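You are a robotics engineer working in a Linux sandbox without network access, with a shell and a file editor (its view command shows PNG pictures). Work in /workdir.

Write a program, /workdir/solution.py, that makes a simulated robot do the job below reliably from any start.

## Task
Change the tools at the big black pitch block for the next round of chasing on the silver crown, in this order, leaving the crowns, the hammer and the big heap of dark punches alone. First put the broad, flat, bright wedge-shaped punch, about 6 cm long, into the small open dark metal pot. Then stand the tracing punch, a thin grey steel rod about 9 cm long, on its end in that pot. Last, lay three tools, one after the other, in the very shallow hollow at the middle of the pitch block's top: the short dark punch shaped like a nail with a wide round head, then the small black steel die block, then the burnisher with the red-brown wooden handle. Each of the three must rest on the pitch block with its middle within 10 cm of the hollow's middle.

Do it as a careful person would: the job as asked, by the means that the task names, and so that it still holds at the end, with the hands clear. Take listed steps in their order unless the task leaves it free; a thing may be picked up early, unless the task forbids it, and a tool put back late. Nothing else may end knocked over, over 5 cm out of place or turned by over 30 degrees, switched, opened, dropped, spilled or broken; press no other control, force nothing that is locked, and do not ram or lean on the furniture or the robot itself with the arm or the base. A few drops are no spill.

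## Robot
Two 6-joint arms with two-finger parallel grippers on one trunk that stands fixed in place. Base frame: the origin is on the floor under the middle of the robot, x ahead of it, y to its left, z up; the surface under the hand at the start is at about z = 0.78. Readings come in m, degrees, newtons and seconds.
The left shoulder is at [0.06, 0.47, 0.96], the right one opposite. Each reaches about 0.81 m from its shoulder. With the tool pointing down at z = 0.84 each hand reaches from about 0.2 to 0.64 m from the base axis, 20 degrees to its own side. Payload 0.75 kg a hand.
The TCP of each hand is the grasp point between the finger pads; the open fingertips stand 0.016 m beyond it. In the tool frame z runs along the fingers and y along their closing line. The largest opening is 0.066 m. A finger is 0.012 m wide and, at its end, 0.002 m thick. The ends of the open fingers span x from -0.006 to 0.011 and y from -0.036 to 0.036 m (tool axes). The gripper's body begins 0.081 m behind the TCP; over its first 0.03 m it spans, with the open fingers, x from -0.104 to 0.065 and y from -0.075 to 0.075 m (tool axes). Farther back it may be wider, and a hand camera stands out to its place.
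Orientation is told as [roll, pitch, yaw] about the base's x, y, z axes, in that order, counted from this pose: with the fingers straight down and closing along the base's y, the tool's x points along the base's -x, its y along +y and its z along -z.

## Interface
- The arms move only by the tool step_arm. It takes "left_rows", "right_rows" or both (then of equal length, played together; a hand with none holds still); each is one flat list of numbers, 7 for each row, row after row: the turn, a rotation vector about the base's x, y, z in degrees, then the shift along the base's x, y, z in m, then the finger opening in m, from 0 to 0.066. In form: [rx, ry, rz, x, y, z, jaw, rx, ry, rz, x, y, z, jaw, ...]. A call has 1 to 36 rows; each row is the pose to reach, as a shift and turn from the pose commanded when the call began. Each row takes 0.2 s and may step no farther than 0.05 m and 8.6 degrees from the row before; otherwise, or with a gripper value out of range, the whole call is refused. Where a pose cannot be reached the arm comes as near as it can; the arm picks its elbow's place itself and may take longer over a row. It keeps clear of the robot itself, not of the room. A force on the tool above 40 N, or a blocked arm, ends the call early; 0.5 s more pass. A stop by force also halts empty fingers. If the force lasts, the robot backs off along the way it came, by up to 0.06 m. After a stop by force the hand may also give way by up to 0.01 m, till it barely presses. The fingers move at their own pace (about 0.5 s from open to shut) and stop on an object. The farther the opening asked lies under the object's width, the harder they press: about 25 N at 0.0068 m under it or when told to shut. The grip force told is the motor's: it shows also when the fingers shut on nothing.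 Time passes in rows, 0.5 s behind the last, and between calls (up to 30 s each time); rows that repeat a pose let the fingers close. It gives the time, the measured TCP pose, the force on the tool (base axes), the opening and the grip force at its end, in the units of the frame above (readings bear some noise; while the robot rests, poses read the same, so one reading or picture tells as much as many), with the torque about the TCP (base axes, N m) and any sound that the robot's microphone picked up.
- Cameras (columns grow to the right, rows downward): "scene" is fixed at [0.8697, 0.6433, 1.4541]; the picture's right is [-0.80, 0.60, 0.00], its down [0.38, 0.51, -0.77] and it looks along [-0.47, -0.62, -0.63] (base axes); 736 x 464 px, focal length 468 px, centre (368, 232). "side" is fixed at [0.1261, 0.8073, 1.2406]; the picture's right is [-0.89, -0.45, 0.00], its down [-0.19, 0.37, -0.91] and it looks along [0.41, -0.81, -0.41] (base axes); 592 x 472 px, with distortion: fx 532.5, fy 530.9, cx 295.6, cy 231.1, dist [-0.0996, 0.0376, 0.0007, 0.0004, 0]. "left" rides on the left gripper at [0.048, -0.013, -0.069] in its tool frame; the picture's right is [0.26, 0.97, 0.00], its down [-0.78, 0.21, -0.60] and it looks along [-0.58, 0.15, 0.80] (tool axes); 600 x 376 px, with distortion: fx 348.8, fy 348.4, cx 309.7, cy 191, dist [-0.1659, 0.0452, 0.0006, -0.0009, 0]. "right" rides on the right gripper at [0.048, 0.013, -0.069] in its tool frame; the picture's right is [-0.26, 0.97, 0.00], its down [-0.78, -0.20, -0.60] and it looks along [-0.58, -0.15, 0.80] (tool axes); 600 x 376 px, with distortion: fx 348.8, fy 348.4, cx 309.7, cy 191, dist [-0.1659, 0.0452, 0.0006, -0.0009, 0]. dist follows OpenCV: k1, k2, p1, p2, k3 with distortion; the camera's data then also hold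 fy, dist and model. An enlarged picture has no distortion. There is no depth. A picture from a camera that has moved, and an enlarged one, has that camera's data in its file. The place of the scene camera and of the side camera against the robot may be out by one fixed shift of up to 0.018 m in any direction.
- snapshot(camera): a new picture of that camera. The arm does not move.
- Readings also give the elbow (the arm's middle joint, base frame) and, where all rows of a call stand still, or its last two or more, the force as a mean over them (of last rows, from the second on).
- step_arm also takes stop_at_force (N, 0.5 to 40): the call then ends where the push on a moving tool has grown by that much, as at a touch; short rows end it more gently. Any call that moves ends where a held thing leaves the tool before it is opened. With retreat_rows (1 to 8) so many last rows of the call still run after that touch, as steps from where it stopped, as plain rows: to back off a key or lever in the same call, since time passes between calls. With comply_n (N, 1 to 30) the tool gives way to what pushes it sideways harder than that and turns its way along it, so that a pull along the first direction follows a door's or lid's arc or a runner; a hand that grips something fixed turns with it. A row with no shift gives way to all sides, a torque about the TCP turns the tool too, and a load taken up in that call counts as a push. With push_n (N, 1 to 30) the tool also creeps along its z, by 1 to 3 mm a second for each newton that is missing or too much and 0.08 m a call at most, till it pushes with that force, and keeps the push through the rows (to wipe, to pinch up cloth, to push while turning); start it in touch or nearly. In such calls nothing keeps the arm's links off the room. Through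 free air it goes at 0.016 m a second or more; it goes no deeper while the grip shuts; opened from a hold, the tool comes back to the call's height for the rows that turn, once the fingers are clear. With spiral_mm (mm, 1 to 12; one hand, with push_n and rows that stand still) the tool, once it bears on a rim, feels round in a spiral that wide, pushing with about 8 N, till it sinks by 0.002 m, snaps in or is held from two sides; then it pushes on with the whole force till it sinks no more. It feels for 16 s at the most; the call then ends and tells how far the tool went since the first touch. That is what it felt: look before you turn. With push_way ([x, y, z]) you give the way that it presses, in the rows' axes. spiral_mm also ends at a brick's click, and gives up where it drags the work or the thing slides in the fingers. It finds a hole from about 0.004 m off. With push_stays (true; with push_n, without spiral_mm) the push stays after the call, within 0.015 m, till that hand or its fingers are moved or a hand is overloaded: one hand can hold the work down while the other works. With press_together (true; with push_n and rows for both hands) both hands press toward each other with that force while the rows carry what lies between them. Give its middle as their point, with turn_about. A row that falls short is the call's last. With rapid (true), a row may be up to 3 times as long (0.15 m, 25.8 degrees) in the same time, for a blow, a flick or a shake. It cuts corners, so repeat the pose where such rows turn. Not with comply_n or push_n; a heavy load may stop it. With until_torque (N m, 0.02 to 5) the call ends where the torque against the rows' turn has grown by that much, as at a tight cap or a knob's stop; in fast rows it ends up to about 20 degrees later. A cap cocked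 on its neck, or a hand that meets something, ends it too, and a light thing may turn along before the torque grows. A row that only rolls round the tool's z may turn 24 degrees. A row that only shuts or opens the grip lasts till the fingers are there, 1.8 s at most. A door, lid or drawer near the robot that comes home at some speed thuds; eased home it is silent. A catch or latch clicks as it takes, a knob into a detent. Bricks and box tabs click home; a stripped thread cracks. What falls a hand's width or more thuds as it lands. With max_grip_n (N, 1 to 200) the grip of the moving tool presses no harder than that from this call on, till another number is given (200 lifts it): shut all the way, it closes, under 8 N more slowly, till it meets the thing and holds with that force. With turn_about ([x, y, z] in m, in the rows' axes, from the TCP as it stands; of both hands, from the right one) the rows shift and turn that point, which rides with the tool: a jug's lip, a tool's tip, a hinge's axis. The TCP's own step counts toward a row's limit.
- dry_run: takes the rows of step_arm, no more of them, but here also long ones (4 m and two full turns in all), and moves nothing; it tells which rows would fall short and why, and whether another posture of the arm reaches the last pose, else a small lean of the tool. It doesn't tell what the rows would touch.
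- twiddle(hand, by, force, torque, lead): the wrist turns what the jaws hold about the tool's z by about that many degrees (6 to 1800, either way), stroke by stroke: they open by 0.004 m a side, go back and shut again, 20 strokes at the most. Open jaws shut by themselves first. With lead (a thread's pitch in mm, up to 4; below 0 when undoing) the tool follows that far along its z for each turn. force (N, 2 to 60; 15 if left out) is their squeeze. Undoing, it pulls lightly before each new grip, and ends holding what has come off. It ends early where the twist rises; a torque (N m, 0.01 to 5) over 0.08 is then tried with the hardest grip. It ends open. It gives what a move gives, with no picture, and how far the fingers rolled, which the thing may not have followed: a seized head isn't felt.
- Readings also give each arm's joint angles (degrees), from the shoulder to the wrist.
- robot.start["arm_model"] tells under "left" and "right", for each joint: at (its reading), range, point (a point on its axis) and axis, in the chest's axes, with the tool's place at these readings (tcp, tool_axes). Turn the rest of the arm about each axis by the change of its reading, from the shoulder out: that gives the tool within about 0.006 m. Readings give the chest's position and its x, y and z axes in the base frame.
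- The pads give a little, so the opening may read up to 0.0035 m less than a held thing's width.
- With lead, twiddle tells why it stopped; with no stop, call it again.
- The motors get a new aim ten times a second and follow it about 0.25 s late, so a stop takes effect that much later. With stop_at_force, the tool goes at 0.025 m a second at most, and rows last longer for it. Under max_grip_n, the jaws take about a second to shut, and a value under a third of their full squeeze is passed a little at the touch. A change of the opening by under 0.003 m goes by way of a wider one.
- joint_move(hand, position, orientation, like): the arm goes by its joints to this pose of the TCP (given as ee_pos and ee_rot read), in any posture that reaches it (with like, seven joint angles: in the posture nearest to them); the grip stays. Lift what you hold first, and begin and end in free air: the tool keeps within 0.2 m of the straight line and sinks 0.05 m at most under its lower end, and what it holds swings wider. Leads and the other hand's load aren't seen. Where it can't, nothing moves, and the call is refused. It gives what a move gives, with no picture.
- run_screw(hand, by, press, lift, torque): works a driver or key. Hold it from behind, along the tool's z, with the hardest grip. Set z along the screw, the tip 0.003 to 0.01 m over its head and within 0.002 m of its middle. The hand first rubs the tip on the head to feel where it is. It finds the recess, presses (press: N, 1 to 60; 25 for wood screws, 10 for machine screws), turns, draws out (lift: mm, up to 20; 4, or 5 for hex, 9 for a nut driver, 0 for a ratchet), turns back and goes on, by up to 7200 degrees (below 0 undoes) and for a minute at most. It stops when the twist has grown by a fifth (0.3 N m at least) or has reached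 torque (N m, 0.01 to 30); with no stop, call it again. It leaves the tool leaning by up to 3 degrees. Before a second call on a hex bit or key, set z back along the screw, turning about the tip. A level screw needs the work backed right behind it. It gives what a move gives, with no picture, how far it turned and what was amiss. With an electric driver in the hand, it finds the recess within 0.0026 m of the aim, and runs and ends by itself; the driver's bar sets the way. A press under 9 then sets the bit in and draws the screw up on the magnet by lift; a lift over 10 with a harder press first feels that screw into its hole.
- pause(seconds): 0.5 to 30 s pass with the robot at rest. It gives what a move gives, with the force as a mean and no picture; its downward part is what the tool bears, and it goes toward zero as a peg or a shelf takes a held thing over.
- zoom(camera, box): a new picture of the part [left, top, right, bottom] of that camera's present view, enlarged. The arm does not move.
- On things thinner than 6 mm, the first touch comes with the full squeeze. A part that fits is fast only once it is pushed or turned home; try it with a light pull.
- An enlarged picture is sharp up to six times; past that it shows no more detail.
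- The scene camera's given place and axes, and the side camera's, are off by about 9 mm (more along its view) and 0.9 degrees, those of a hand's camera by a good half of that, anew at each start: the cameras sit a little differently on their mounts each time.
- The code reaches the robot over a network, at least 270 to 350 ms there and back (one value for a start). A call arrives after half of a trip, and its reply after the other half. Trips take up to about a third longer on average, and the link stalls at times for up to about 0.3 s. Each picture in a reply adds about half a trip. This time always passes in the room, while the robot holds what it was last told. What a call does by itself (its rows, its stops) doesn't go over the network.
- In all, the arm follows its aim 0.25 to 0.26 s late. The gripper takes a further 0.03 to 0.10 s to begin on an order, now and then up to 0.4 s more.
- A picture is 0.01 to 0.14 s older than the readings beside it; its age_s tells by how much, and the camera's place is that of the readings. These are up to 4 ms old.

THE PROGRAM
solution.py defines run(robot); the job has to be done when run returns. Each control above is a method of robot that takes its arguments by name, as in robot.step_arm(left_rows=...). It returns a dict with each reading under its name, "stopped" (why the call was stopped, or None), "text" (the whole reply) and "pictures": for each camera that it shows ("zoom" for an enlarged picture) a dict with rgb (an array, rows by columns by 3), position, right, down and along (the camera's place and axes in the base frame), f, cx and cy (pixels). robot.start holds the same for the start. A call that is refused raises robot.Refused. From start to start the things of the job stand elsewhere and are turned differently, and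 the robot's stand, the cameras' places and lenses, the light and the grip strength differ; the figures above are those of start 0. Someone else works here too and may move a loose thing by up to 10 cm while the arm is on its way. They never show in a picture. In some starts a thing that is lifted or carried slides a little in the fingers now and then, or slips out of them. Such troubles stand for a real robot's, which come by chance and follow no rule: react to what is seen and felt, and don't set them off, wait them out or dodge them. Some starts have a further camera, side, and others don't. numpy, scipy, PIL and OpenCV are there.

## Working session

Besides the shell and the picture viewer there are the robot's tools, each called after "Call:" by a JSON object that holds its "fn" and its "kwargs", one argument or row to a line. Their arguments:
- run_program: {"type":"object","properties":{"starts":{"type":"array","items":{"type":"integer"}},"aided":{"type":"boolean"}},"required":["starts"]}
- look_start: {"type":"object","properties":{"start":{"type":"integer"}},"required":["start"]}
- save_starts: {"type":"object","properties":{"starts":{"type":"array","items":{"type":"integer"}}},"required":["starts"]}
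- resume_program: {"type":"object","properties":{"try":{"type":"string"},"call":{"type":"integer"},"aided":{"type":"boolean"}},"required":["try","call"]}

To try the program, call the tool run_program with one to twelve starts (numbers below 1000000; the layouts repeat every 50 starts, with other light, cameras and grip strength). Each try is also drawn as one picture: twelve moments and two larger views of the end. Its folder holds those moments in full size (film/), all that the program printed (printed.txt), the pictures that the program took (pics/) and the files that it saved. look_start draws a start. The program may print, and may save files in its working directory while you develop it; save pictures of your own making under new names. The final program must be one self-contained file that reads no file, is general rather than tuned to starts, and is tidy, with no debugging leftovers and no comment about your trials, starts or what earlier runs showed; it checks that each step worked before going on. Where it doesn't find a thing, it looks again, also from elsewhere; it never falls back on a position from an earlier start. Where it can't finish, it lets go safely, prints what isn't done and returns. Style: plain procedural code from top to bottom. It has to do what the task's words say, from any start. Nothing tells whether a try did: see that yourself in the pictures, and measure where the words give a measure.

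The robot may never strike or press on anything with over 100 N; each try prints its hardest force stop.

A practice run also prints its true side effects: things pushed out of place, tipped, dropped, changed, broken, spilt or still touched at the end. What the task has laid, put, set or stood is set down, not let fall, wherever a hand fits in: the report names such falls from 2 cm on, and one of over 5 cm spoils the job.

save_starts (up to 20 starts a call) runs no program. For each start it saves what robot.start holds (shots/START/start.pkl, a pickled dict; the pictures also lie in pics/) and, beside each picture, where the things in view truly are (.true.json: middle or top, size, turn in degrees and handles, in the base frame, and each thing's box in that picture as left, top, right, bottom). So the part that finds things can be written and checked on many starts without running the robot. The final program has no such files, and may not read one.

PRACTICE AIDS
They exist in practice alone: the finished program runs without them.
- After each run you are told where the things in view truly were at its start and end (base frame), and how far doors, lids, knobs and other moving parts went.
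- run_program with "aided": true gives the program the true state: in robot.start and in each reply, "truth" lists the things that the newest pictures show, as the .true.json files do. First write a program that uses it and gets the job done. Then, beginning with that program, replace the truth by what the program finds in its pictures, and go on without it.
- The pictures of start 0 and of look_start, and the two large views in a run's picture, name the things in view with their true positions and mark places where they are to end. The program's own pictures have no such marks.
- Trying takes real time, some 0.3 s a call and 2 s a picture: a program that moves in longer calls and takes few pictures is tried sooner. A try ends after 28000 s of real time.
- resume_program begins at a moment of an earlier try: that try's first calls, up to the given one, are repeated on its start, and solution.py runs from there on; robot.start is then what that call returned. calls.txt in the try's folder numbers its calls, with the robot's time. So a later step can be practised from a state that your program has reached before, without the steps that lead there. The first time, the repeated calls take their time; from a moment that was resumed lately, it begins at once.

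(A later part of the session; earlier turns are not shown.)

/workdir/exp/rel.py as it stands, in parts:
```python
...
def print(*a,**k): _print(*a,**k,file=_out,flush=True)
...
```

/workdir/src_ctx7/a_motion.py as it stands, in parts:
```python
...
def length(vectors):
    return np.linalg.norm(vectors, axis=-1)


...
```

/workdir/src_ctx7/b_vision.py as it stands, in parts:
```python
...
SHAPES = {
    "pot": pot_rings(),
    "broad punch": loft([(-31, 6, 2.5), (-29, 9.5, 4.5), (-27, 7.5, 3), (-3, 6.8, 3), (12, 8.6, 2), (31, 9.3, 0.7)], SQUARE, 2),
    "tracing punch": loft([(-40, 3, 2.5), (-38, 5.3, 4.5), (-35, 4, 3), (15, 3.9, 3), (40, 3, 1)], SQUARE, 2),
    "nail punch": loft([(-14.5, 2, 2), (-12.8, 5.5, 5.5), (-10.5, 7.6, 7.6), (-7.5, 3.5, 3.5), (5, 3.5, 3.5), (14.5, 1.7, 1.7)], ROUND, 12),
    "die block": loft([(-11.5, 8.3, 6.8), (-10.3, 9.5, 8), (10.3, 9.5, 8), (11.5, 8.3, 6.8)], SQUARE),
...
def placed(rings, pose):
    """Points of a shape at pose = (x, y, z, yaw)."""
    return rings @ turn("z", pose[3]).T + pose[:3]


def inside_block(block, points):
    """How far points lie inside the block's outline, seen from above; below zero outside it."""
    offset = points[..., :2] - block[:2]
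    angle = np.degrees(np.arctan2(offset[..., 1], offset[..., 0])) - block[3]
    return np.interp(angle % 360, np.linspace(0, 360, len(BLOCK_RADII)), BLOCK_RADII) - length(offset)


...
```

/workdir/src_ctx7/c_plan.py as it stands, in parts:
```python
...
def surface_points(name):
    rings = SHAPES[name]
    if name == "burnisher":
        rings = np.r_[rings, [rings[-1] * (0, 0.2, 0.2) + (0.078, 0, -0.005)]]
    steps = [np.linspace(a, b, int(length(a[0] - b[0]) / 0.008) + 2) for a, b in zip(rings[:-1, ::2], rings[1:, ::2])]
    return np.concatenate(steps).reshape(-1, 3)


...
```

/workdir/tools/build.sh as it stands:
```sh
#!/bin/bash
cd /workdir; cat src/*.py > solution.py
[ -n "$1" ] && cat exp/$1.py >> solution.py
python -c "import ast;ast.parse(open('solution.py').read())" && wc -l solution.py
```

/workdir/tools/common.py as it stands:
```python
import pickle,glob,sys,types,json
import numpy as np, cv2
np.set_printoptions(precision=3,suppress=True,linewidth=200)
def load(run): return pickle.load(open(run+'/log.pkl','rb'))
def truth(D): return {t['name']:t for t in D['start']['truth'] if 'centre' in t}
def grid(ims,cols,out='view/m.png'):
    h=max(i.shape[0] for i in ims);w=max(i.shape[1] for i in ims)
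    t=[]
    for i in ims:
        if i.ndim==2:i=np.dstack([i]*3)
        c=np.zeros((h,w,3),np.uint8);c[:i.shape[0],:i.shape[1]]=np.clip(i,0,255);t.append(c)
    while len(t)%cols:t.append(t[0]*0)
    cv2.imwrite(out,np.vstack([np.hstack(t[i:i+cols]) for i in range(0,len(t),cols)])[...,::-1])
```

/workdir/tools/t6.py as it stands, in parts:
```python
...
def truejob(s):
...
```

```bash
cd /workdir; cat exp/dbg.py | tail -20; cat tools/dev.py; tail -15 runs/050_start46/calls.txt | cut -c1-150; ls runs/050_start46/pics | tail; tail -12 runs/050_start47/calls.txt | cut -c1-150; ls runs/050_start47/pics | tail -5
```

```text
    globals()['survey']=sv2
    _trace('survey',sv)
    _trace('see',lambda r,job,view,name,*a:_thing(job,name))
    _trace('lies_still',lambda r,job,view,name,*a:_thing(job,name))
    _trace('search',lambda r,job,name,*a:_thing(job,name))
    _trace('plan_pick',lambda r,job,name,*a:'%s %s cost %.1f %s'%(name,r.arm.name,r.cost,_ax(r.axes)))
    _trace('feel_down',lambda r,arm,pos,axes,*a:'aim %s miss %s %s'%(_mm(pos),_mm(arm.pos-pos),_ax(axes))+_held(arm))
    _trace('grasp',lambda r,job,arm,name,*a:'%s w %.1f'%(name,arm.width*1000)+_held(arm))
    _trace('carry',lambda r,job,arm,pos,*a:'aim %s miss %s w %.1f'%(_mm(pos),_mm(arm.pos-pos),arm.width*1000)+_held(arm))
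    for n in TRACE:
        if n in globals(): _trace(n)
    if 'STEPS' in globals():
        for i,st in STEPS.items(): STEPS[i]=tuple(globals().get(x.__name__,x) for x in st)
    try: _run(W())
    except Exception: _print('CRASH',traceback.format_exc().split(chr(10))[-2]);print(traceback.format_exc())
    finally:
        pickle.dump(dict(log=_log,start={k:v for k,v in robot.start.items() if k!='text'}),open('log.pkl','wb'))
        print('FINAL',' ; '.join(n[:5]+_true(n) for n in _N))
        print('END clock',_S.clock,'calls',_S.n,'cpu %.0f'%time.process_time())
TRACE=['put_in_pot','lay_in_hollow','let_go','head_shows']
import sys;sys.path.insert(0,'tools')
from common import *
import time
for f in sorted(glob.glob('src/*.py')): exec(open(f).read())
NAMES={'pot':'punch pot','broad punch':'broad punch','tracing punch':'tracing punch','nail punch':'doming punch','die block':'steel die block','burnisher':'burnisher'}
class Fake:
    def __init__(s,start): s.start=start
    def joint_move(s,**k): return s.start
def old_views(run):
    D=load(run);rb=Fake(D['start']);arms={h:make_arm(rb,h) for h in('left','right')}
    V=[]
    for l in D['log']:
        if l['kind']=='snap':
            v=make_view(arms[l['h']],l['pic']);v.tag=l['tag'];V.append(v)
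    T=truth(D);hol=np.array([t['top'] for t in D['start']['truth'] if t['name']=='pitch block hollow'][0])
    return arms,V,T,hol
def outline(im,m,col=(255,0,0)):
    cs,_=cv2.findContours((m>.5).astype(np.uint8),cv2.RETR_LIST,cv2.CHAIN_APPROX_NONE);im=np.ascontiguousarray(np.clip(im,0,255).astype(np.uint8));cv2.drawContours(im,cs,-1,col,1);return im
def run_views(run):
    """views of a dbg run with the calibration that was current at the time"""
    D=load('runs/'+run);rb=Fake(D['start']);V={}
    for l in D['log']:
        if l['kind']=='snap' and not l.get('zoom') and l['h'] in('left','right'):
            arm=make_arm(rb,l['h']);a=l['arms'].get(l['h'])
            if a: arm.errors,arm.width,arm.camera_pos,arm.held=a['errors'],a['width'],a['camera_pos'],a['held']
            v=make_view(arm,l['pic']);v.truth={t['name']:t for t in l['truth'] or [] if 'centre' in t};v.tag=l['tag'];V[int(l['tag'])]=v
    hol=[t['top'] for t in D['start'].get('truth',[]) if t['name']=='pitch block hollow']
    return V,(np.r_[hol[0][:2],0,0] if hol else None),D
100 220.9 s step_arm
101 222.0 s step_arm
102 223.1 s step_arm
103 224.1 s step_arm
104 225.2 s step_arm
105 226.3 s step_arm
106 226.7 s snapshot
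107 229.2 s step_arm
108 231.1 s step_arm
109 233.1 s step_arm
110 234.8 s step_arm
111 235.2 s snapshot
112 238.5 s step_arm
113 238.9 s snapshot
114 244.0 s step_arm
101_left.json
101_left.png
117_left.json
117_left.png
129_left.json
129_left.png
135_left.json
135_left.png
137_left.json
137_left.png
177 350.9 s step_arm
178 352.1 s step_arm
179 353.1 s step_arm
180 354.2 s step_arm
181 356.1 s step_arm
182 358.6 s step_arm
183 363.8 s step_arm
184 364.3 s snapshot
185 371.1 s step_arm
186 375.6 s step_arm
187 376.0 s snapshot
188 381.4 s step_arm
183_left.png
216_left.json
216_left.png
219_right.json
219_right.png
```

View /workdir/runs/050_start46/film.png

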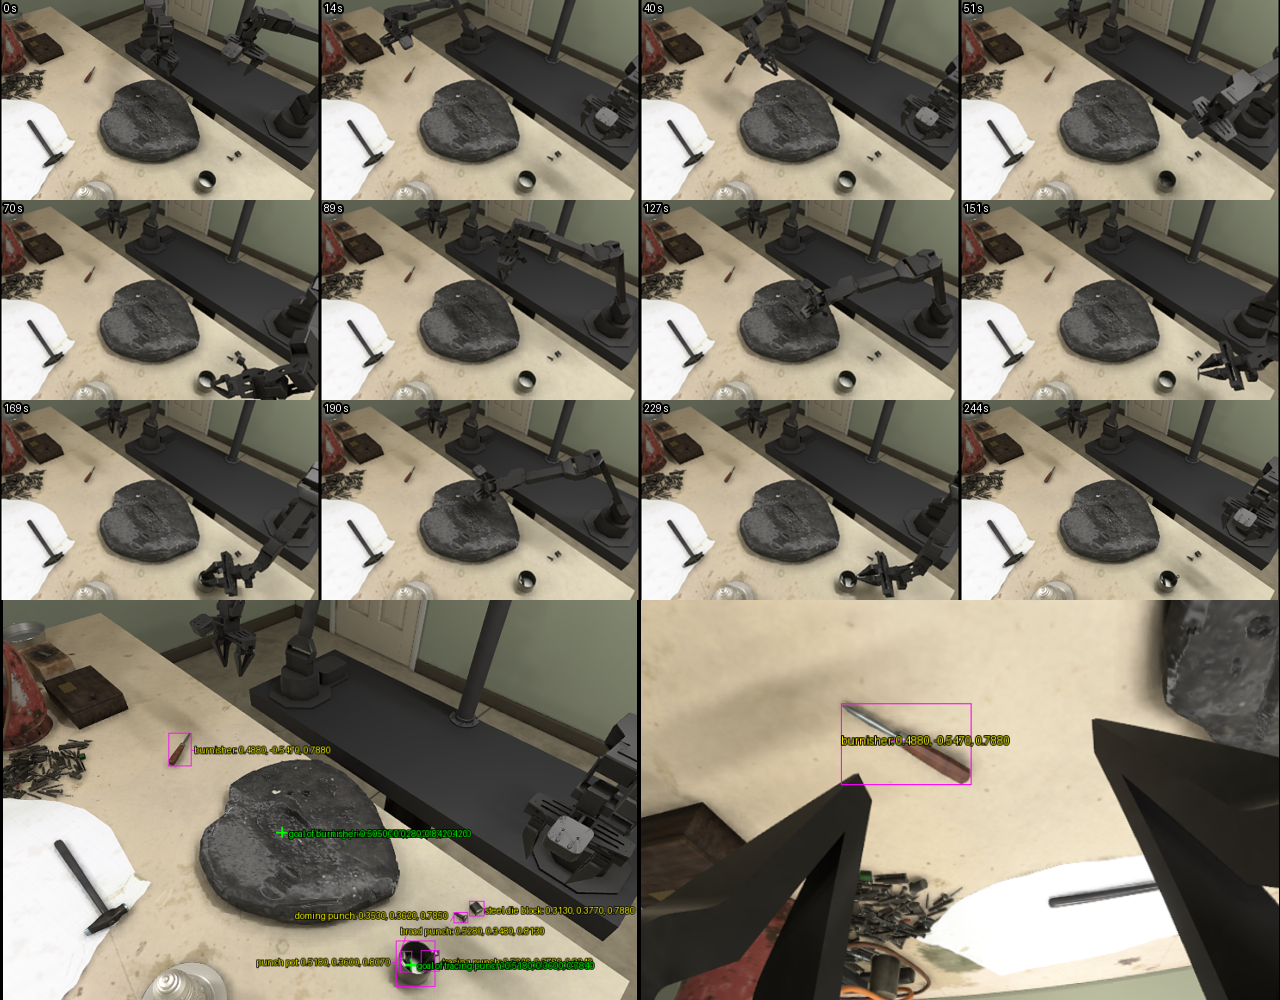

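View /workdir/runs/050_start47/film.png

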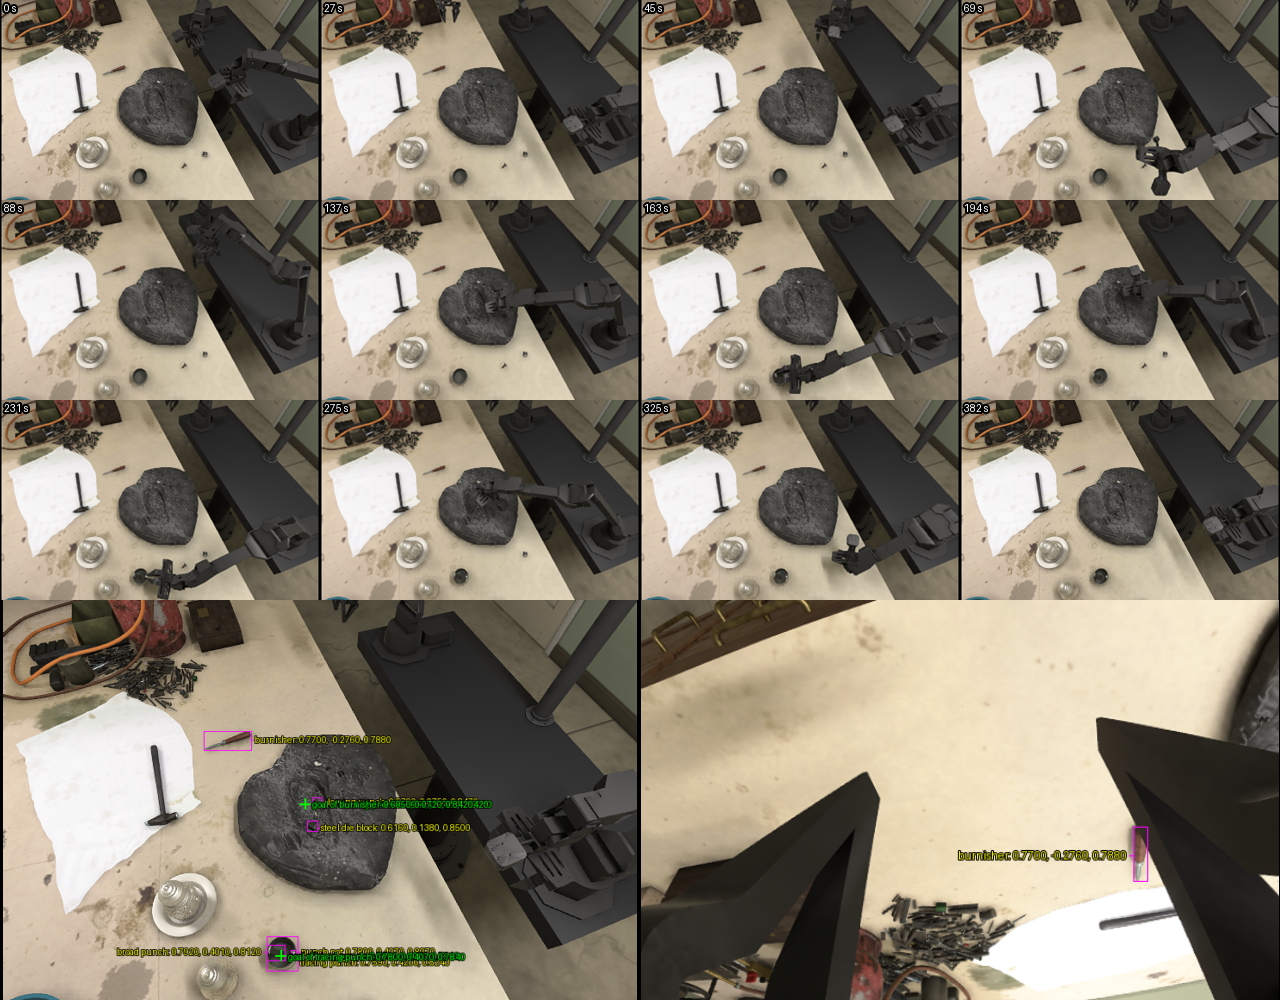

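```bash
cd /workdir && ls tools exp shots | tr '\n' ' '; echo; grep -l plan_pick tools/*.py; cat tools/common.py | head -40
```

```text
exp: dbg.py e1.py e2.py e3.py e4.py e5.py rel.py trouble.py two.py  shots: 0 1 10 11 12 13 14 15 16 17 18 19 2 3 4 5 6 7 8 9  tools: an1.py an10.py an11.py an12.py an13.py an2.py an3.py an4.py an5.py an6.py an7.py an8.py an9.py bench1.py bench2.py build.sh c1.py c2.py common.py dev.py fd.py glint.py glint2.py glint3.py inhand.py kin.py lastviews.py mont.py mp.py old_a.py old_b.py pnp.py potviews.py pv.py rel.py rim.py rod.py rodsteps.py slides.py snaps.py stance.py sum.py summ.py surv.py t1.py t10.py t2.py t3.py t4.py t5.py t6.py t7.py t8.py toy.py toy2.py tr.py trouble.sh v1.py 
tools/t6.py
tools/t8.py
import pickle,glob,sys,types,json
import numpy as np, cv2
np.set_printoptions(precision=3,suppress=True,linewidth=200)
def load(run): return pickle.load(open(run+'/log.pkl','rb'))
def truth(D): return {t['name']:t for t in D['start']['truth'] if 'centre' in t}
def grid(ims,cols,out='view/m.png'):
    h=max(i.shape[0] for i in ims);w=max(i.shape[1] for i in ims)
    t=[]
    for i in ims:
        if i.ndim==2:i=np.dstack([i]*3)
        c=np.zeros((h,w,3),np.uint8);c[:i.shape[0],:i.shape[1]]=np.clip(i,0,255);t.append(c)
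    while len(t)%cols:t.append(t[0]*0)
    cv2.imwrite(out,np.vstack([np.hstack(t[i:i+cols]) for i in range(0,len(t),cols)])[...,::-1])
```

Call:
{"fn": "save_starts", "kwargs": {
  "starts": [20,21,22,23,24,25,26,27,28,29,30,31,32,33,34]
}}

```text
shots/20: start.pkl, pics/000_scene.true.json, pics/000_right.true.json, pics/000_left.true.json, pics/000_side.true.json
shots/21: start.pkl, pics/000_scene.true.json, pics/000_right.true.json, pics/000_left.true.json, pics/000_side.true.json
shots/22: start.pkl, pics/000_scene.true.json, pics/000_right.true.json, pics/000_left.true.json, pics/000_side.true.json
shots/23: start.pkl, pics/000_scene.true.json, pics/000_right.true.json, pics/000_left.true.json, pics/000_side.true.json
shots/24: start.pkl, pics/000_scene.true.json, pics/000_right.true.json, pics/000_left.true.json, pics/000_side.true.json
shots/25: start.pkl, pics/000_scene.true.json, pics/000_right.true.json, pics/000_left.true.json, pics/000_side.true.json
shots/26: start.pkl, pics/000_scene.true.json, pics/000_right.true.json, pics/000_left.true.json, pics/000_side.true.json
shots/27: start.pkl, pics/000_scene.true.json, pics/000_right.true.json, pics/000_left.true.json, pics/000_side.true.json
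shots/28: start.pkl, pics/000_scene.true.json, pics/000_right.true.json, pics/000_left.true.json, pics/000_side.true.json
shots/29: start.pkl, pics/000_scene.true.json, pics/000_right.true.json, pics/000_left.true.json, pics/000_side.true.json
shots/30: start.pkl, pics/000_scene.true.json, pics/000_right.true.json, pics/000_left.true.json, pics/000_side.true.json
shots/31: start.pkl, pics/000_scene.true.json, pics/000_right.true.json, pics/000_left.true.json, pics/000_side.true.json
shots/32: start.pkl, pics/000_scene.true.json, pics/000_right.true.json, pics/000_left.true.json, pics/000_side.true.json
shots/33: start.pkl, pics/000_scene.true.json, pics/000_right.true.json, pics/000_left.true.json, pics/000_side.true.json
shots/34: start.pkl, pics/000_scene.true.json, pics/000_right.true.json, pics/000_left.true.json, pics/000_side.true.json
```

Call:
{"fn": "save_starts", "kwargs": {
  "starts": [35,36,37,38,39,40,41,42,43,44,45,46,47,48,49]
}}

```text
shots/35: start.pkl, pics/000_scene.true.json, pics/000_right.true.json, pics/000_left.true.json, pics/000_side.true.json
shots/36: start.pkl, pics/000_scene.true.json, pics/000_right.true.json, pics/000_left.true.json, pics/000_side.true.json
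shots/37: start.pkl, pics/000_scene.true.json, pics/000_right.true.json, pics/000_left.true.json, pics/000_side.true.json
shots/38: start.pkl, pics/000_scene.true.json, pics/000_right.true.json, pics/000_left.true.json, pics/000_side.true.json
shots/39: start.pkl, pics/000_scene.true.json, pics/000_right.true.json, pics/000_left.true.json, pics/000_side.true.json
shots/40: start.pkl, pics/000_scene.true.json, pics/000_right.true.json, pics/000_left.true.json, pics/000_side.true.json
shots/41: start.pkl, pics/000_scene.true.json, pics/000_right.true.json, pics/000_left.true.json, pics/000_side.true.json
shots/42: start.pkl, pics/000_scene.true.json, pics/000_right.true.json, pics/000_left.true.json, pics/000_side.true.json
shots/43: start.pkl, pics/000_scene.true.json, pics/000_right.true.json, pics/000_left.true.json, pics/000_side.true.json
shots/44: start.pkl, pics/000_scene.true.json, pics/000_right.true.json, pics/000_left.true.json, pics/000_side.true.json
shots/45: start.pkl, pics/000_scene.true.json, pics/000_right.true.json, pics/000_left.true.json, pics/000_side.true.json
shots/46: start.pkl, pics/000_scene.true.json, pics/000_right.true.json, pics/000_left.true.json, pics/000_side.true.json
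shots/47: start.pkl, pics/000_scene.true.json, pics/000_right.true.json, pics/000_left.true.json, pics/000_side.true.json
shots/48: start.pkl, pics/000_scene.true.json, pics/000_right.true.json, pics/000_left.true.json, pics/000_side.true.json
shots/49: start.pkl, pics/000_scene.true.json, pics/000_right.true.json, pics/000_left.true.json, pics/000_side.true.json
```

```bash
cd /workdir && cat tools/t8.py; echo ------; cat exp/trouble.py | head -70; cat tools/trouble.sh
```

```text
exec(open('tools/t6.py').read().split("if __name__")[0])
def moved(job,name,rng):
    th=job.things[name];was=inside_block(job.block,th.pose[:3])>0
    for _ in range(500):
        p=th.pose.copy();p[:3]+=rng.uniform(.03,.1)*turn('z',rng.uniform(0,360))[:,0];p[3]+=rng.uniform(-40,40)
        pts=placed(surface_points(name),p);ins=inside_block(job.block,pts)
        if (ins.min()<.05 if was else ins.max()>-.01) or pts[:,0].min()<job.block[0]-.275: continue
        if name!='burnisher' and pts[:,1].max()>job.block[1]+.49: continue
        o=np.concatenate([placed(surface_points(n),t.pose) for n,t in job.things.items() if n!=name])
        if cKDTree(o[:,:2]).query(pts[:,:2])[0].min()<.015 or (name!='pot' and length(p[:2]-job.things['pot'].pose[:2])<.05): continue
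        if was: p[2]=rest_height(job,name,p[:3])
        th.pose=p;return
def one(a):
    s,name,k=a;job=truejob(s);moved(job,name,np.random.default_rng(s*100+k*7+len(name)));pose=job.things[name].pose.copy();out=[]
    for n,(pp,_) in STEPS.items():
        p=plan_pick(job,n,pp)
        if not p and n in STANCES:
            q=plan_pick(job,n,plan_laying)
            if q:
                th=job.things[n];h=hold_of(th,grip_pose(th,q.axes,GRIPS[n][1]),q.axes);put=plan_laying(job,q.arm,h);w=put.axes@h.axes[:,0]
                th.pose=np.r_[put.pos+put.axes@h.pos,np.degrees(np.arctan2(w[1],w[0]))];p=plan_pick(job,n,pp);out.append(n[:4]+' relaid')
        if not p: out.append(n[:4]+' NONE');job.things.pop(n);continue
        if p.cost>8: out.append('%s %.0f'%(n[:4],p.cost))
        th=job.things.pop(n);pos=grip_pose(th,p.axes,GRIPS[n][1]);h=hold_of(th,pos,p.axes);put=pp(job,p.arm,h)
        if pp is plan_standing: job.potted[n]=SimpleNamespace(way=put.way,points=carried(put.pos,put.axes,held_points(h))-job.things['pot'].pose[:3])
        else:
            m=put.pos+put.axes@h.pos;w=put.axes@h.axes[:,0];job.things[n]=SimpleNamespace(name=n,pose=np.r_[m,np.degrees(np.arctan2(w[1],w[0]))])
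    return '%d %s %s: %s'%(s,name,pose*[1000,1000,1000,1],out) if out else None
import multiprocessing as mp
jobs=[(s,n,k) for s in range(20) for n in SHAPES for k in range(2)]
with mp.Pool(2) as P:
    for o in P.imap(one,jobs):
        if o: print(o,flush=True)
print(len(jobs))
------


# ======== dev wrapper
import pickle,time,functools,traceback
_run=run
_out=open('trace.txt','w');_print=print
def print(*a,**k): _print(*a,**k,file=_out,flush=True)
_N={'pot':'punch pot','broad punch':'broad punch','tracing punch':'tracing punch','nail punch':'doming punch','die block':'steel die block','burnisher':'burnisher'}
_log=[];_S=SimpleNamespace(n=0,clock=0,truth={},depth=0,job=None)
def _f(v): return np.array2string(np.asarray(v,float),precision=1,suppress_small=True,max_line_width=300)
def _mm(p): return _f(np.r_[np.array(p[:3])*1000,p[3:]])
def _trace(name,show=lambda r,*a,**k:''):
    fn=globals()[name]
    @functools.wraps(fn)
    def w(*a,**k):
        t=time.process_time();_S.depth+=1
        try: r=fn(*a,**k)
        finally: _S.depth-=1
        try: s=show(r,*a,**k)
        except Exception as e: s='ERR %r'%e
        print('#%3d t%5.0f %s%s -> %s %s (cpu %.1f)'%(_S.n,_S.clock,' '*_S.depth,name,r if isinstance(r,(bool,np.bool_,str)) or r is None else 'obj',s,time.process_time()-t));return r
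    globals()[name]=w
def _thing(job,name):
    if name not in job.things: return name+' unknown'
    th=job.things[name];s='%s %s sc %s'%(name,_mm(th.pose),' '.join('%.2f'%x.score for x in th.sightings[-3:]))
    t=_S.truth.get(_N[name])
    return s+_true(name)
def _true(name):
    t=_S.truth.get(_N[name])
    return ' | true %s y%.0f t%.0f #%d'%(_mm(t['centre']),t['yaw'],t.get('tilt',0),t['n']) if t else ''
def _held(arm):
    if not arm.held: return ''
    h=arm.held;w=arm.axes@h.axes[:,0]
    return ' held %s y%.0f t%.0f'%(_mm(arm.pos+arm.axes@h.pos),np.degrees(np.arctan2(w[1],w[0])),-np.degrees(np.arcsin(w[2])))+_true(h.name)
def _inhand(r):
    for a in _S.job.arms:
        t=a.held and _S.truth.get(_N[a.held.name])
        if t and t['n']==_S.n:
            p,ax=forward(a,inverse(a,np.array(r[a.name+'_ee_pos']),turn('zyx',*r[a.name+'_ee_rot'][::-1])@TOOL_DOWN)+a.errors[:6])
            c=(t['centre']-p)@ax*1000;o=getattr(a.held,'mon',None)
            if o is None or length(c-o)>3.5: print('   INHAND',a.held.name,'#%d'%_S.n,_f(c),'believed',_f(a.held.pos*1000),'w %.1f'%(r[a.name+'_grip_width']*1000),'' if o is None else 'SLID');a.held.mon=c
def _ax(axes):
    z=axes[:,2];return 'tilt %.0f head %.0f y.z %.2f x.z %.2f'%(np.degrees(np.arccos(-z[2])),np.degrees(np.arctan2(z[1],z[0])),axes[2,1],axes[2,0])
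def run(robot):
    class W:
        start=robot.start;Refused=robot.Refused
        def __getattr__(s,k):
            fn=getattr(robot,k)
            def call(**kw):
                r=fn(**kw);_S.n+=1;_S.clock=r.get('clock',_S.clock)
                for t in r.get('truth') or []:
                    if 'centre' in t:
                        o=_S.truth.get(t['name']);busy=[_N[a.held.name] for a in (_S.job.arms if _S.job else []) if a.held]
                        if o and t['name'] in _N.values() and t['name'] not in busy and length(np.subtract(t['centre'],o['centre']))>0.009: print('   MOVED',t['name'],'#%d-%d'%(o['n'],_S.n),_mm(o['centre']),_mm(t['centre']),'yaw',o['yaw'],t['yaw'],'tilt',o.get('tilt'),t.get('tilt'))
                        _S.truth[t['name']]=dict(t,n=_S.n)
                if k=='step_arm' and _S.job: _inhand(r)
                if k in('snapshot','zoom'):
                    _log.append(dict(kind='snap',h=kw['camera'],pic=r['pictures'][kw['camera'] if k=='snapshot' else 'zoom'],tag=str(_S.n),truth=r.get('truth'),zoom=k=='zoom',
                        arms={a.name:dict(errors=a.errors.copy(),width=a.width,camera_pos=a.camera_pos,held=a.held) for a in (_S.job.arms if _S.job else [])}))
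                else:
                    _log.append(dict(kind=k,n=_S.n,r={a:b for a,b in r.items() if a not in('pictures',)}))
                    if r.get('stopped'): print('   STOP',_S.n,r['stopped'])
                    if 'sound' in r['text'] or 'hear' in r['text']: print('   SOUND',_S.n,[l for l in r['text'].split('\n') if 'sound' in l or 'hear' in l])
                return r
            return call
    def sv(r,job):
        return '\n'+'\n'.join('      '+_thing(job,n) for n in job.things)+'\n      block %s specks %d errors %s %s'%(_mm(job.block),len(job.specks),_f(job.arms[0].errors),_f(job.arms[1].errors))
    _sv=survey
    def sv2(job): _S.job=job;return _sv(job)
    globals()['survey']=sv2
#!/bin/bash
cd /workdir; tools/build.sh trouble; echo "MODES=dict(move=$1,drop=$2)" >> solution.py
```

```bash
cd /workdir && cat > tools/layouts.py <<'E'
import sys;sys.path.insert(0,'tools')
from dev import *
def layout(s):
    T={}
    for f in glob.glob('shots/%d/pics/*.true.json'%s):
        d=json.load(open(f));d=d if isinstance(d,list) else d.get('things',d.get('truth'))
        for t in d: T.setdefault(t['name'],t)
    return T
if __name__=='__main__':
    print(open('shots/46/pics/000_scene.true.json').read()[:600])
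E
python tools/layouts.py
```

```text
{"time_s": 0.0, "things": [{"name": "broad punch", "centre": [0.43, 0.03, 0.854], "size": [0.062, 0.02, 0.009], "yaw": -90.0, "tilt": 2, "foot_top_z": [0.849, 0.859], "box": [362, 255, 390, 277]}, {"name": "punch pot", "centre": [0.521, 0.357, 0.807], "size": [0.066, 0.066, 0.055], "yaw": -127.0, "tilt": 0, "foot_top_z": [0.78, 0.835], "box": [453, 395, 498, 447]}, {"name": "tracing punch", "centre": [0.39, -0.09, 0.854], "size": [0.08, 0.011, 0.009], "yaw": -90.0, "tilt": 2, "foot_top_z": [0.848, 0.86], "box": [337, 215, 365, 236]}, {"name": "punch pot", "top": [0.521, 0.357, 0.784], "size": 
```

```bash
cd /workdir && cat tools/t6.py; echo -----; tail -45 exp/trouble.py | tail -32
```

```text
exec(open('tools/dev.py').read())
np.set_printoptions(precision=0)
def truejob(s):
    d=pickle.load(open(f'shots/{s}/start.pkl','rb'));rb=Fake(d)
    T={t['name']:t for f in glob.glob(f'shots/{s}/pics/*.true.json') for t in json.load(open(f))['things'] if 'centre' in t}
    hol=[t for t in json.load(open(f'shots/{s}/pics/000_scene.true.json'))['things'] if t['name']=='pitch block hollow'][0]['top']
    job=SimpleNamespace(arms=[make_arm(rb,'left'),make_arm(rb,'right')],block=np.r_[hol[:2],0,0],things={},records=[],potted={},lost_at={})
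    job.specks=np.array(hol)+[[-.011,.033+d,0] for d in(-.006,0,.006)]
    for n in SHAPES:
        t=T[NAMES[n]];job.things[n]=SimpleNamespace(name=n,pose=np.r_[t['centre'],t['yaw']])
    job.things['pot'].pose[2]=.835
    return job
def desc(a): z=a[:,2];return '%4.0f/%2.0f/%s s%2.0f'%(np.degrees(np.arctan2(z[1],z[0])),np.degrees(np.arccos(-z[2])),'U' if a[2,0]>0 else 'D',np.degrees(np.arcsin(abs(a[2,1]))))
def dry(job,verbose=True):
    out=[]
    for name,(pp,_) in STEPS.items():
        t=time.time();p=plan_pick(job,name,pp);t=time.time()-t
        if not p: out.append('%s NONE'%name[:4]);job.things.pop(name);continue
        th=job.things.pop(name);pos=grip_pose(th,p.axes,GRIPS[name][1]);h=hold_of(th,pos,p.axes);put=pp(job,p.arm,h)
        s='%s %s %.1f+%.1f %s>%s'%(name[:4],p.arm.name[0],p.cost-put.cost,put.cost,desc(p.axes),desc(put.axes))
        if pp is plan_standing: job.potted[name]=SimpleNamespace(way=put.way,points=carried(put.pos,put.axes,held_points(h))-job.things['pot'].pose[:3]);s+=' w%d'%put.way
        else:
            m=put.pos+put.axes@h.pos;w=put.axes@h.axes[:,0];job.things[name]=SimpleNamespace(name=name,pose=np.r_[m,np.degrees(np.arctan2(w[1],w[0]))]);s+=str((m-job.block[:3])[:2]*1000)
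        out.append(s+(' %.0fs'%t if t>3 else ''))
    return out
if __name__=='__main__':
    for s in map(int,sys.argv[1:]): print(s,' | '.join(dry(truejob(s))))
-----
    _done.add(k);return True
def _shift(job,name,far=(.03,.1)):
    th=job.things[name]
    for _ in range(200):
        d=_rng.uniform(*far)*turn('z',_rng.uniform(0,360))[:,0];p=th.pose[:3]+d
        ins,was=inside_block(job.block,p),inside_block(job.block,th.pose[:3])
        if (ins>.07 if was>0 else ins<-.06) and p[0]>job.block[0]-.24 and p[1]<job.block[1]+.43 and p[0]<job.block[0]+.22 and all(length(p[:2]-t.pose[:2])>.06 for n,t in job.things.items() if n!=name): break
    job.things[name]=SimpleNamespace(name=name,sightings=[],pose=np.r_[p,th.pose[3]+_rng.uniform(-25,25)]);print('   SIM moved',name,_mm(d));return d
_pu,_gr,_ls,_bp,_fo,_ca=pick_up,grasp,lies_still,bring_to_pot,follow,carry
def pick_up(job,name,pp):
    if MODES['move']==0 and _once('m',name) and name in job.things: _shift(job,name)
    return _pu(job,name,pp)
def grasp(job,arm,name,*a):
    if MODES['move']==1 and _once('m',name): _shift(job,name)
    return _gr(job,arm,name,*a)
def lies_still(job,view,name):
    r=_ls(job,view,name)
    if MODES['move']==2 and _once('m',name): _shift(job,name);return True
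    return r
def bring_to_pot(job,arm):
    if MODES['move'] in(0,1) and _once('pot',arm.held.name): _shift(job,'pot')
    p=_bp(job,arm)
    if p and MODES['move']==2 and _once('pot',arm.held.name): p.pos=p.pos+_shift(job,'pot',(.06,.1))
    return p
def follow(arm,path,jaw=None,step=0.035):
    if arm.held and MODES['drop'] is not None and len(path)>30 and _once('d',arm.held.name):
        k=max(int(len(path)*_rng.uniform(*MODES['drop'])),1);_fo(arm,path[:k],jaw,step);print('   SIM drop',arm.held.name,_mm(arm.pos));set_jaw(arm,.05);set_jaw(arm,0.);return False
    return _fo(arm,path,jaw,step)
_ds=do_step
def do_step(job,name):
    if MODES['move']==3 and _once('all'): job.things.clear()
    return _ds(job,name)
```

```bash
cd /workdir && (OMP_NUM_THREADS=1 python tools/t6.py $(seq 0 24) > /tmp/a.txt & OMP_NUM_THREADS=1 python tools/t6.py $(seq 25 49) > /tmp/b.txt; wait); cat /tmp/a.txt /tmp/b.txt | sed 's/ *\([-0-9]*\/ *[0-9]*\/[UD]\) s *[0-9]*>[^|]*|/ \1 |/g' | cut -c1-200
cat > tools/dist.py <<'E'
exec(open('tools/t6.py').read().split("if __name__")[0])
np.set_printoptions(precision=0,suppress=True)
J=[truejob(s) for s in range(50)]
for n in SHAPES:
    P=np.array([j.things[n].pose[:2]-j.block[:2] for j in J])*1000
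    print(n,'rel min',P.min(0),'max',P.max(0),'mean',P.mean(0))
    print('   gap to block',np.sort([-inside_block(j.block,placed(surface_points(n),j.things[n].pose)).max()*1000 for j in J])[:8])
for a,b in(('nail punch','die block'),('nail punch','pot'),('die block','pot')):
    print(a,b,np.sort([length(j.things[a].pose[:2]-j.things[b].pose[:2])*1000 for j in J])[:10])
print(sorted(set(tuple(j.block[:2].round(3)) for j in J)))
E
python tools/dist.py
```

```text
0 broa l 0.2+0.9 -90/30/D | trac l 0.5+1.5 -90/42/D | nail l 0.8+0.1 22/36/D | die  l 0.2+0.2 -91/24/D | burn r 0.2+0.2 -105/24/D s 0>  30/24/D s 0[  0. -60.]
1 broa l 0.2+1.0 -90/30/D | trac l 0.5+1.5 -90/42/D | nail l 0.3+1.0 -28/18/D | die  l 0.2+0.3 -153/24/U | burn r 0.2+0.3  178/24/U s 0>  15/24/U s 0[-10. -60.]
2 broa l 0.2+1.3 -90/30/D | trac l 1.0+1.3 -90/48/D | nail l 0.5+0.8 -106/36/D | die  l 0.2+0.3 26/30/D | burn r 0.1+0.0 -123/18/D s 0>  45/18/D s 0[  0. -40.]
3 broa l 0.3+1.0 -90/30/D | trac l 0.5+1.5 -90/42/D | nail l 0.9+2.9 1/12/D | die  l 0.7+1.4 64/36/D | burn r 0.1+0.0  -19/18/D s 0>  45/18/D s 0[  0. -40.]
4 broa l 0.3+1.0 -90/30/D | trac l 0.5+1.5 -90/42/D | nail l 0.5+0.8 -100/36/D | die  l 0.2+0.3 19/30/D | burn r 0.1+0.0 -143/18/D s 0>  45/18/D s 0[  0. -40.]
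5 broa l 0.2+1.0 -90/30/D | trac l 0.5+1.5 -90/42/D | nail l 0.6+0.0 -47/36/D | die  l 0.0+0.3 167/12/U | burn r 0.1+0.2 -149/18/U s 0>  15/18/U s 0[  0. -60.]
6 broa l 0.2+1.0 -90/30/D | trac l 0.5+1.5 -90/42/D | nail l 0.2+1.9 -27/18/D | die  l 0.2+0.3 -120/30/D | burn r 1.9+0.0  -47/26/D s10>  45/24/D s 0[  0. -40.]
7 broa l 0.2+1.1 -90/30/D | trac l 0.5+1.6 -90/42/D | nail l 0.2+0.1 -86/24/D | die  l 0.1+0.4 1/12/D | burn r 0.5+0.2  -66/36/D s 0>  30/36/D s 0[  0. -60.]
8 broa l 0.2+1.0 -90/30/D | trac l 1.0+0.9 -90/48/D | nail l 0.1+1.0 -42/18/D | die  l 0.2+0.2 -87/24/D | burn r 0.2+0.2   59/24/D s 0>  30/24/D s 0[  0. -60.]
9 broa l 0.3+1.0 -90/30/D | trac l 1.2+1.2 -90/48/D | nail l 0.2+2.0 -73/30/D | die  l 0.5+0.8 -99/36/D | burn r 1.0+1.0 -171/18/U s 0>  15/18/U s 0[-20. -60.]
10 broa l 0.2+1.0 -90/30/D | trac l 0.5+1.5 -90/42/D | nail l 0.2+0.2 -91/30/D | die  l 0.2+0.2 -71/24/D | burn r 0.5+0.3   75/36/D s 0>  30/36/D s 0[  0. -60.]
11 broa l 0.2+1.0 -90/30/D | trac l 1.0+1.3 -90/48/D | nail l 0.2+0.2 -112/30/D | die  l 0.2+0.2 -87/24/D | burn r 0.2+0.3  177/24/U s 0>  15/24/U s 0[-10. -60.]
12 broa l 0.2+1.0 -90/30/D | trac l 0.5+1.5 -90/42/D | nail l 0.2+0.6 -44/18/D | die  l 0.0+0.2 43/12/D | burn r 0.2+0.2   68/24/D s 0>  45/24/D s 0[  0. -60.]
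13 broa l 0.2+0.9 -90/30/D | trac l 0.5+1.5 -90/42/D | nail l 0.5+0.7 -125/36/D | die  l 0.2+0.3 42/30/D | burn r 0.1+0.2 -160/18/U s 0>  15/18/U s 0[  0. -60.]
14 broa l 0.2+0.9 -90/30/D | trac l 0.5+1.5 -90/42/D | nail l 0.2+2.6 55/ 6/D | die  l 0.2+0.2 -103/24/D | burn r 0.2+0.0  -38/30/D s 0>  45/30/D s 0[  0. -40.]
15 broa l 0.2+1.0 -90/30/D | trac l 0.5+1.5 -90/42/D | nail l 0.3+0.6 -13/18/D | die  l 0.1+0.2 -145/18/D | burn r 0.5+0.2  -90/36/D s 0>  30/36/D s 0[  0. -60.]
16 broa l 0.2+1.0 -90/30/D | trac l 0.5+1.5 -90/42/D | nail l 0.9+2.9 5/12/D | die  l 0.2+1.8 -121/24/D | burn r 0.1+0.0   95/18/D s 0>  30/18/D s 0[  0. -50.]
17 broa l 0.2+1.0 -90/30/D | trac l 0.5+1.2 -90/42/D | nail l 0.9+3.0 88/12/D | die  l 0.5+2.2 60/30/D | burn r 0.5+0.0  -65/30/D s 0>   0/30/D s 0[  0. -40.]
18 broa l 0.2+3.0 -90/24/D | trac l 1.0+1.2 -90/48/D | nail l 0.5+0.7 -72/36/D | die  l 0.2+0.4 -121/30/D | burn r 1.9+1.9  129/26/U s10>  15/24/U s 0[-30. -60.]
19 broa l 0.2+1.0 -90/30/D | trac l 0.5+1.5 -90/42/D | nail l 0.3+0.9 -14/18/D | die  l 0.3+0.2 -48/24/D | burn r 0.2+0.2    1/24/D s 0>  30/24/D s 0[  0. -60.]
20 broa l 0.2+0.9 -90/30/D | trac l 0.5+1.2 -90/42/D | nail l 0.1+0.0 -115/18/D | die  l 0.0+0.2 -111/ 6/D | burn r 0.2+0.2  111/24/U s 0>  30/24/U s 0[  0. -60.]
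21 broa l 0.2+1.0 -90/30/D | trac l 0.5+1.5 -90/42/D | nail l 0.2+0.2 -51/30/D | die  l 0.2+0.2 38/24/D | burn r 0.8+0.2  -70/30/D s 0>  30/30/D s 0[  0. -60.]
22 broa l 0.2+1.0 -90/30/D | trac l 0.5+1.6 -90/42/D | nail l 0.2+0.2 -106/30/D | die  l 0.2+0.3 -172/24/U | burn r 0.5+0.3   72/36/D s 0>  30/36/D s 0[  0. -60.]
23 broa l 0.2+1.0 -90/30/D | trac l 0.5+1.5 -90/42/D | nail l 1.8+1.2 19/26/D | die  l 0.2+0.3 -78/30/D | burn r 0.1+0.1  116/18/D s 0>  30/18/D s 0[  0. -50.]
24 broa l 0.2+1.0 -90/30/D | trac l 0.5+1.0 -90/42/D | nail l 0.2+0.8 67/ 6/D | die  l 0.0+0.2 -139/ 6/D | burn r 0.2+0.0  -86/30/D s 0>  45/30/D s 0[  0. -40.]
25 broa l 0.2+1.1 -90/30/D | trac l 1.0+1.3 -90/48/D | nail l 0.0+0.8 -36/12/D | die  l 0.1+0.2 -105/18/D | burn r 2.3+0.2   -8/37/D s10>  30/36/D s 0[  0. -60.]
26 broa l 0.2+1.0 -90/30/D | trac l 0.5+1.5 -90/42/D | nail l 0.1+0.0 -124/18/U | die  l 0.0+0.2 -58/ 6/D | burn r 0.2+0.2   28/24/D s 0>  30/24/D s 0[  0. -60.]
27 broa l 0.2+1.0 -90/30/D | trac l 0.5+1.5 -90/42/D | nail l 0.2+0.1 151/24/U | die  l 0.1+0.2 75/18/D | burn r 1.4+0.2  -27/36/D s 0>  30/36/D s 0[  0. -60.]
28 broa l 0.2+1.0 -90/30/D | trac l 0.5+1.0 -90/42/D | nail l 0.1+0.8 -37/12/D | die  l 0.2+0.3 -119/12/D | burn r 0.1+0.2  -48/18/D s 0>  15/18/D s 0[  0. -60.]
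29 broa l 0.2+1.0 -90/30/D | trac l 0.5+1.5 -90/42/D | nail l 0.1+0.0 18/18/D | die  l 0.0+0.2 0/ 6/D | burn r 0.2+0.2  -93/30/D s 0>  15/30/D s 0[  0. -60.]
30 broa l 0.2+1.0 -90/30/D | trac l 0.5+1.5 -90/42/D | nail l 1.8+0.8 -3/16/D | die  l 0.1+0.2 -112/18/D | burn r 1.2+1.4   67/42/D s 0>  30/42/D s 0[  0. -60.]
31 broa l 0.2+1.0 -90/30/D | trac l 0.5+1.5 -90/42/D | nail l 0.2+0.1 -39/24/D | die  l 0.1+0.3 -166/18/U | burn r 3.3+1.1   84/43/D s10>  30/42/D s 0[  0. -60.]
32 broa l 0.2+1.0 -90/30/D | trac l 0.5+1.6 -90/42/D | nail l 0.5+0.8 -49/36/D | die  l 0.2+0.4 -101/30/D | burn r 0.5+0.1   35/36/D s 0>  45/36/D s 0[  0. -50.]
33 broa l 0.2+1.0 -90/30/D | trac l 0.5+1.5 -90/42/D | nail l 0.9+0.1 -48/36/D | die  l 0.2+0.2 -100/24/D | burn r 0.0+0.2   54/ 6/U s 0>  15/ 6/U s 0[  0. -60.]
34 broa l 0.2+1.0 -90/30/D | trac l 0.5+0.9 -90/42/D | nail l 0.9+0.8 2/24/D | die  l 0.2+0.2 -101/24/D | burn r 0.3+0.2   85/30/D s 0>  15/30/D s 0[  0. -60.]
35 broa l 0.2+1.0 -90/30/D | trac l 0.5+1.5 -90/42/D | nail l 0.5+0.7 -108/36/D | die  l 0.3+0.3 -122/30/D | burn r 0.2+0.2   30/30/D s 0>  30/30/D s 0[  0. -60.]
36 broa l 0.2+1.0 -90/30/D | trac l 0.5+1.5 -90/42/D | nail l 0.6+3.9 69/ 6/U | die  l 0.5+0.5 -90/36/D | burn r 0.1+0.9    4/18/D s 0>  45/18/D s 0[-20. -60.]
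37 broa l 0.2+1.0 -90/30/D | trac l 0.5+1.5 -90/42/D | nail l 1.1+0.8 3/36/D | die  l 0.2+0.3 -127/30/D | burn r 0.1+0.0   10/18/D s 0>  45/18/D s 0[  0. -40.]
38 broa l 0.2+1.0 -90/30/D | trac l 0.5+1.5 -90/42/D | nail l 0.2+0.2 -63/30/D | die  l 0.2+0.2 -134/24/D | burn r 0.2+0.2   51/24/D s 0>  30/24/D s 0[  0. -60.]
39 broa l 0.3+1.0 -90/30/D | trac l 0.5+1.5 -90/42/D | nail l 0.2+0.1 -151/24/D | die  l 0.0+0.2 -63/12/D | burn r 0.0+0.3  -98/12/U s 0>  15/12/U s 0[-10. -60.]
40 broa l 0.2+0.9 -90/30/D | trac l 0.5+1.5 -90/42/D | nail l 0.2+1.3 -26/24/D | die  l 0.2+0.4 -116/30/D | burn r 0.5+0.2  -38/36/D s 0>  30/36/D s 0[  0. -60.]
41 broa l 0.2+1.0 -90/30/D | trac l 0.5+1.5 -90/42/D | nail l 0.1+1.1 -5/18/D | die  l 0.2+0.2 -127/30/D | burn r 1.3+6.2  -62/42/D s 0>  30/42/D s 0[-30. -60.]
42 broa l 0.2+1.0 -90/30/D | trac l 0.5+1.6 -90/42/D | nail l 0.2+0.1 -52/24/D | die  l 0.1+0.2 80/18/D | burn r 4.1+2.3  140/26/U s10>  30/24/U s 0[-20. -60.]
43 broa l 0.2+1.0 -90/30/D | trac l 0.5+1.6 -90/42/D | nail l 0.3+0.1 -45/24/D | die  l 0.0+0.2 119/12/D | burn r 0.1+0.2 -149/18/U s 0>  15/18/U s 0[  0. -60.]
44 broa l 0.2+1.0 -90/30/D | trac l 0.5+1.5 -90/42/D | nail l 0.9+3.0 37/12/D | die  l 1.1+2.2 -3/36/D | burn r 0.2+0.2   15/24/D s 0>  45/24/D s 0[-10. -50.]
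45 broa l 0.2+1.0 -90/30/D | trac l 0.5+1.5 -90/42/D | nail l 0.7+1.2 -8/24/D | die  l 0.4+0.3 -131/30/D | burn r 0.1+0.1  114/18/D s 0>  30/18/D s 0[  0. -50.]
46 broa l 0.2+1.0 -90/30/D | trac l 0.5+1.5 -90/42/D | nail l 0.2+0.3 95/30/D | die  l 0.2+0.2 -107/24/D | burn r 0.0+0.2 -142/ 6/D s 0>  30/ 6/D s 0[  0. -60.]
47 broa l 0.2+3.1 -90/24/D | trac l 0.5+1.6 -90/42/D | nail l 0.0+1.6 -158/12/U | die  l 0.2+0.2 -121/30/D | burn r 2.2+0.5    4/42/D s 0>  45/42/D s 0[-10. -60.]
48 broa l 0.2+0.9 -90/30/D | trac l 1.0+1.2 -90/48/D | nail l 0.1+0.0 -104/18/U | die  l 0.0+0.2 133/ 6/D | burn r 0.2+0.2  -60/24/U s 0>  30/24/U s 0[  0. -60.]
49 broa l 0.3+1.0 -90/30/D | trac l 1.2+1.2 -90/48/D | nail l 0.3+2.0 96/30/D | die  l 0.5+0.8 13/36/D | burn r 2.0+0.0  -49/31/D s10>  30/30/D s 0[  0. -40.]
pot rel min [-54. 310.] max [207. 426.] mean [ 92. 371.]
   gap to block [34. 36. 51. 85. 87. 91. 91. 94.]
broad punch rel min [-75.  58.] max [-75.  58.] mean [-75.  58.]
   gap to block [-174. -174. -174. -174. -174. -174. -174. -174.]
tracing punch rel min [-115.  -62.] max [-115.  -62.] mean [-115.  -62.]
   gap to block [-176. -176. -176. -176. -176. -176. -176. -176.]
nail punch rel min [-152.  288.] max [-10. 405.] mean [-67. 341.]
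   gap to block [21. 23. 26. 27. 28. 33. 37. 38.]
die block rel min [-224.  295.] max [-133.  407.] mean [-175.  347.]
   gap to block [47. 50. 53. 57. 64. 67. 68. 70.]
burnisher rel min [ -68. -557.] max [ 182. -335.] mean [  15. -418.]
   gap to block [29. 45. 50. 50. 55. 55. 56. 60.]
nail punch die block [43. 48. 51. 53. 54. 62. 66. 68. 74. 76.]
nail punch pot [ 77.  80.  80.  89.  91.  96.  97.  99. 100. 106.]
die block pot [112. 119. 129. 155. 158. 163. 166. 181. 196. 198.]
[(np.float64(0.505), np.float64(-0.028)), (np.float64(0.505), np.float64(0.022)), (np.float64(0.505), np.float64(0.072)), (np.float64(0.555), np.float64(-0.028)), (np.float64(0.555), np.float64(0.022)), (np.float64(0.555), np.float64(0.072)), (np.float64(0.605), np.float64(-0.028)), (np.float64(0.605), np.float64(0.022)), (np.float64(0.605), np.float64(0.072))]
```

```bash
cd /workdir && tools/build.sh dbg
```

```text
1290 solution.py
```

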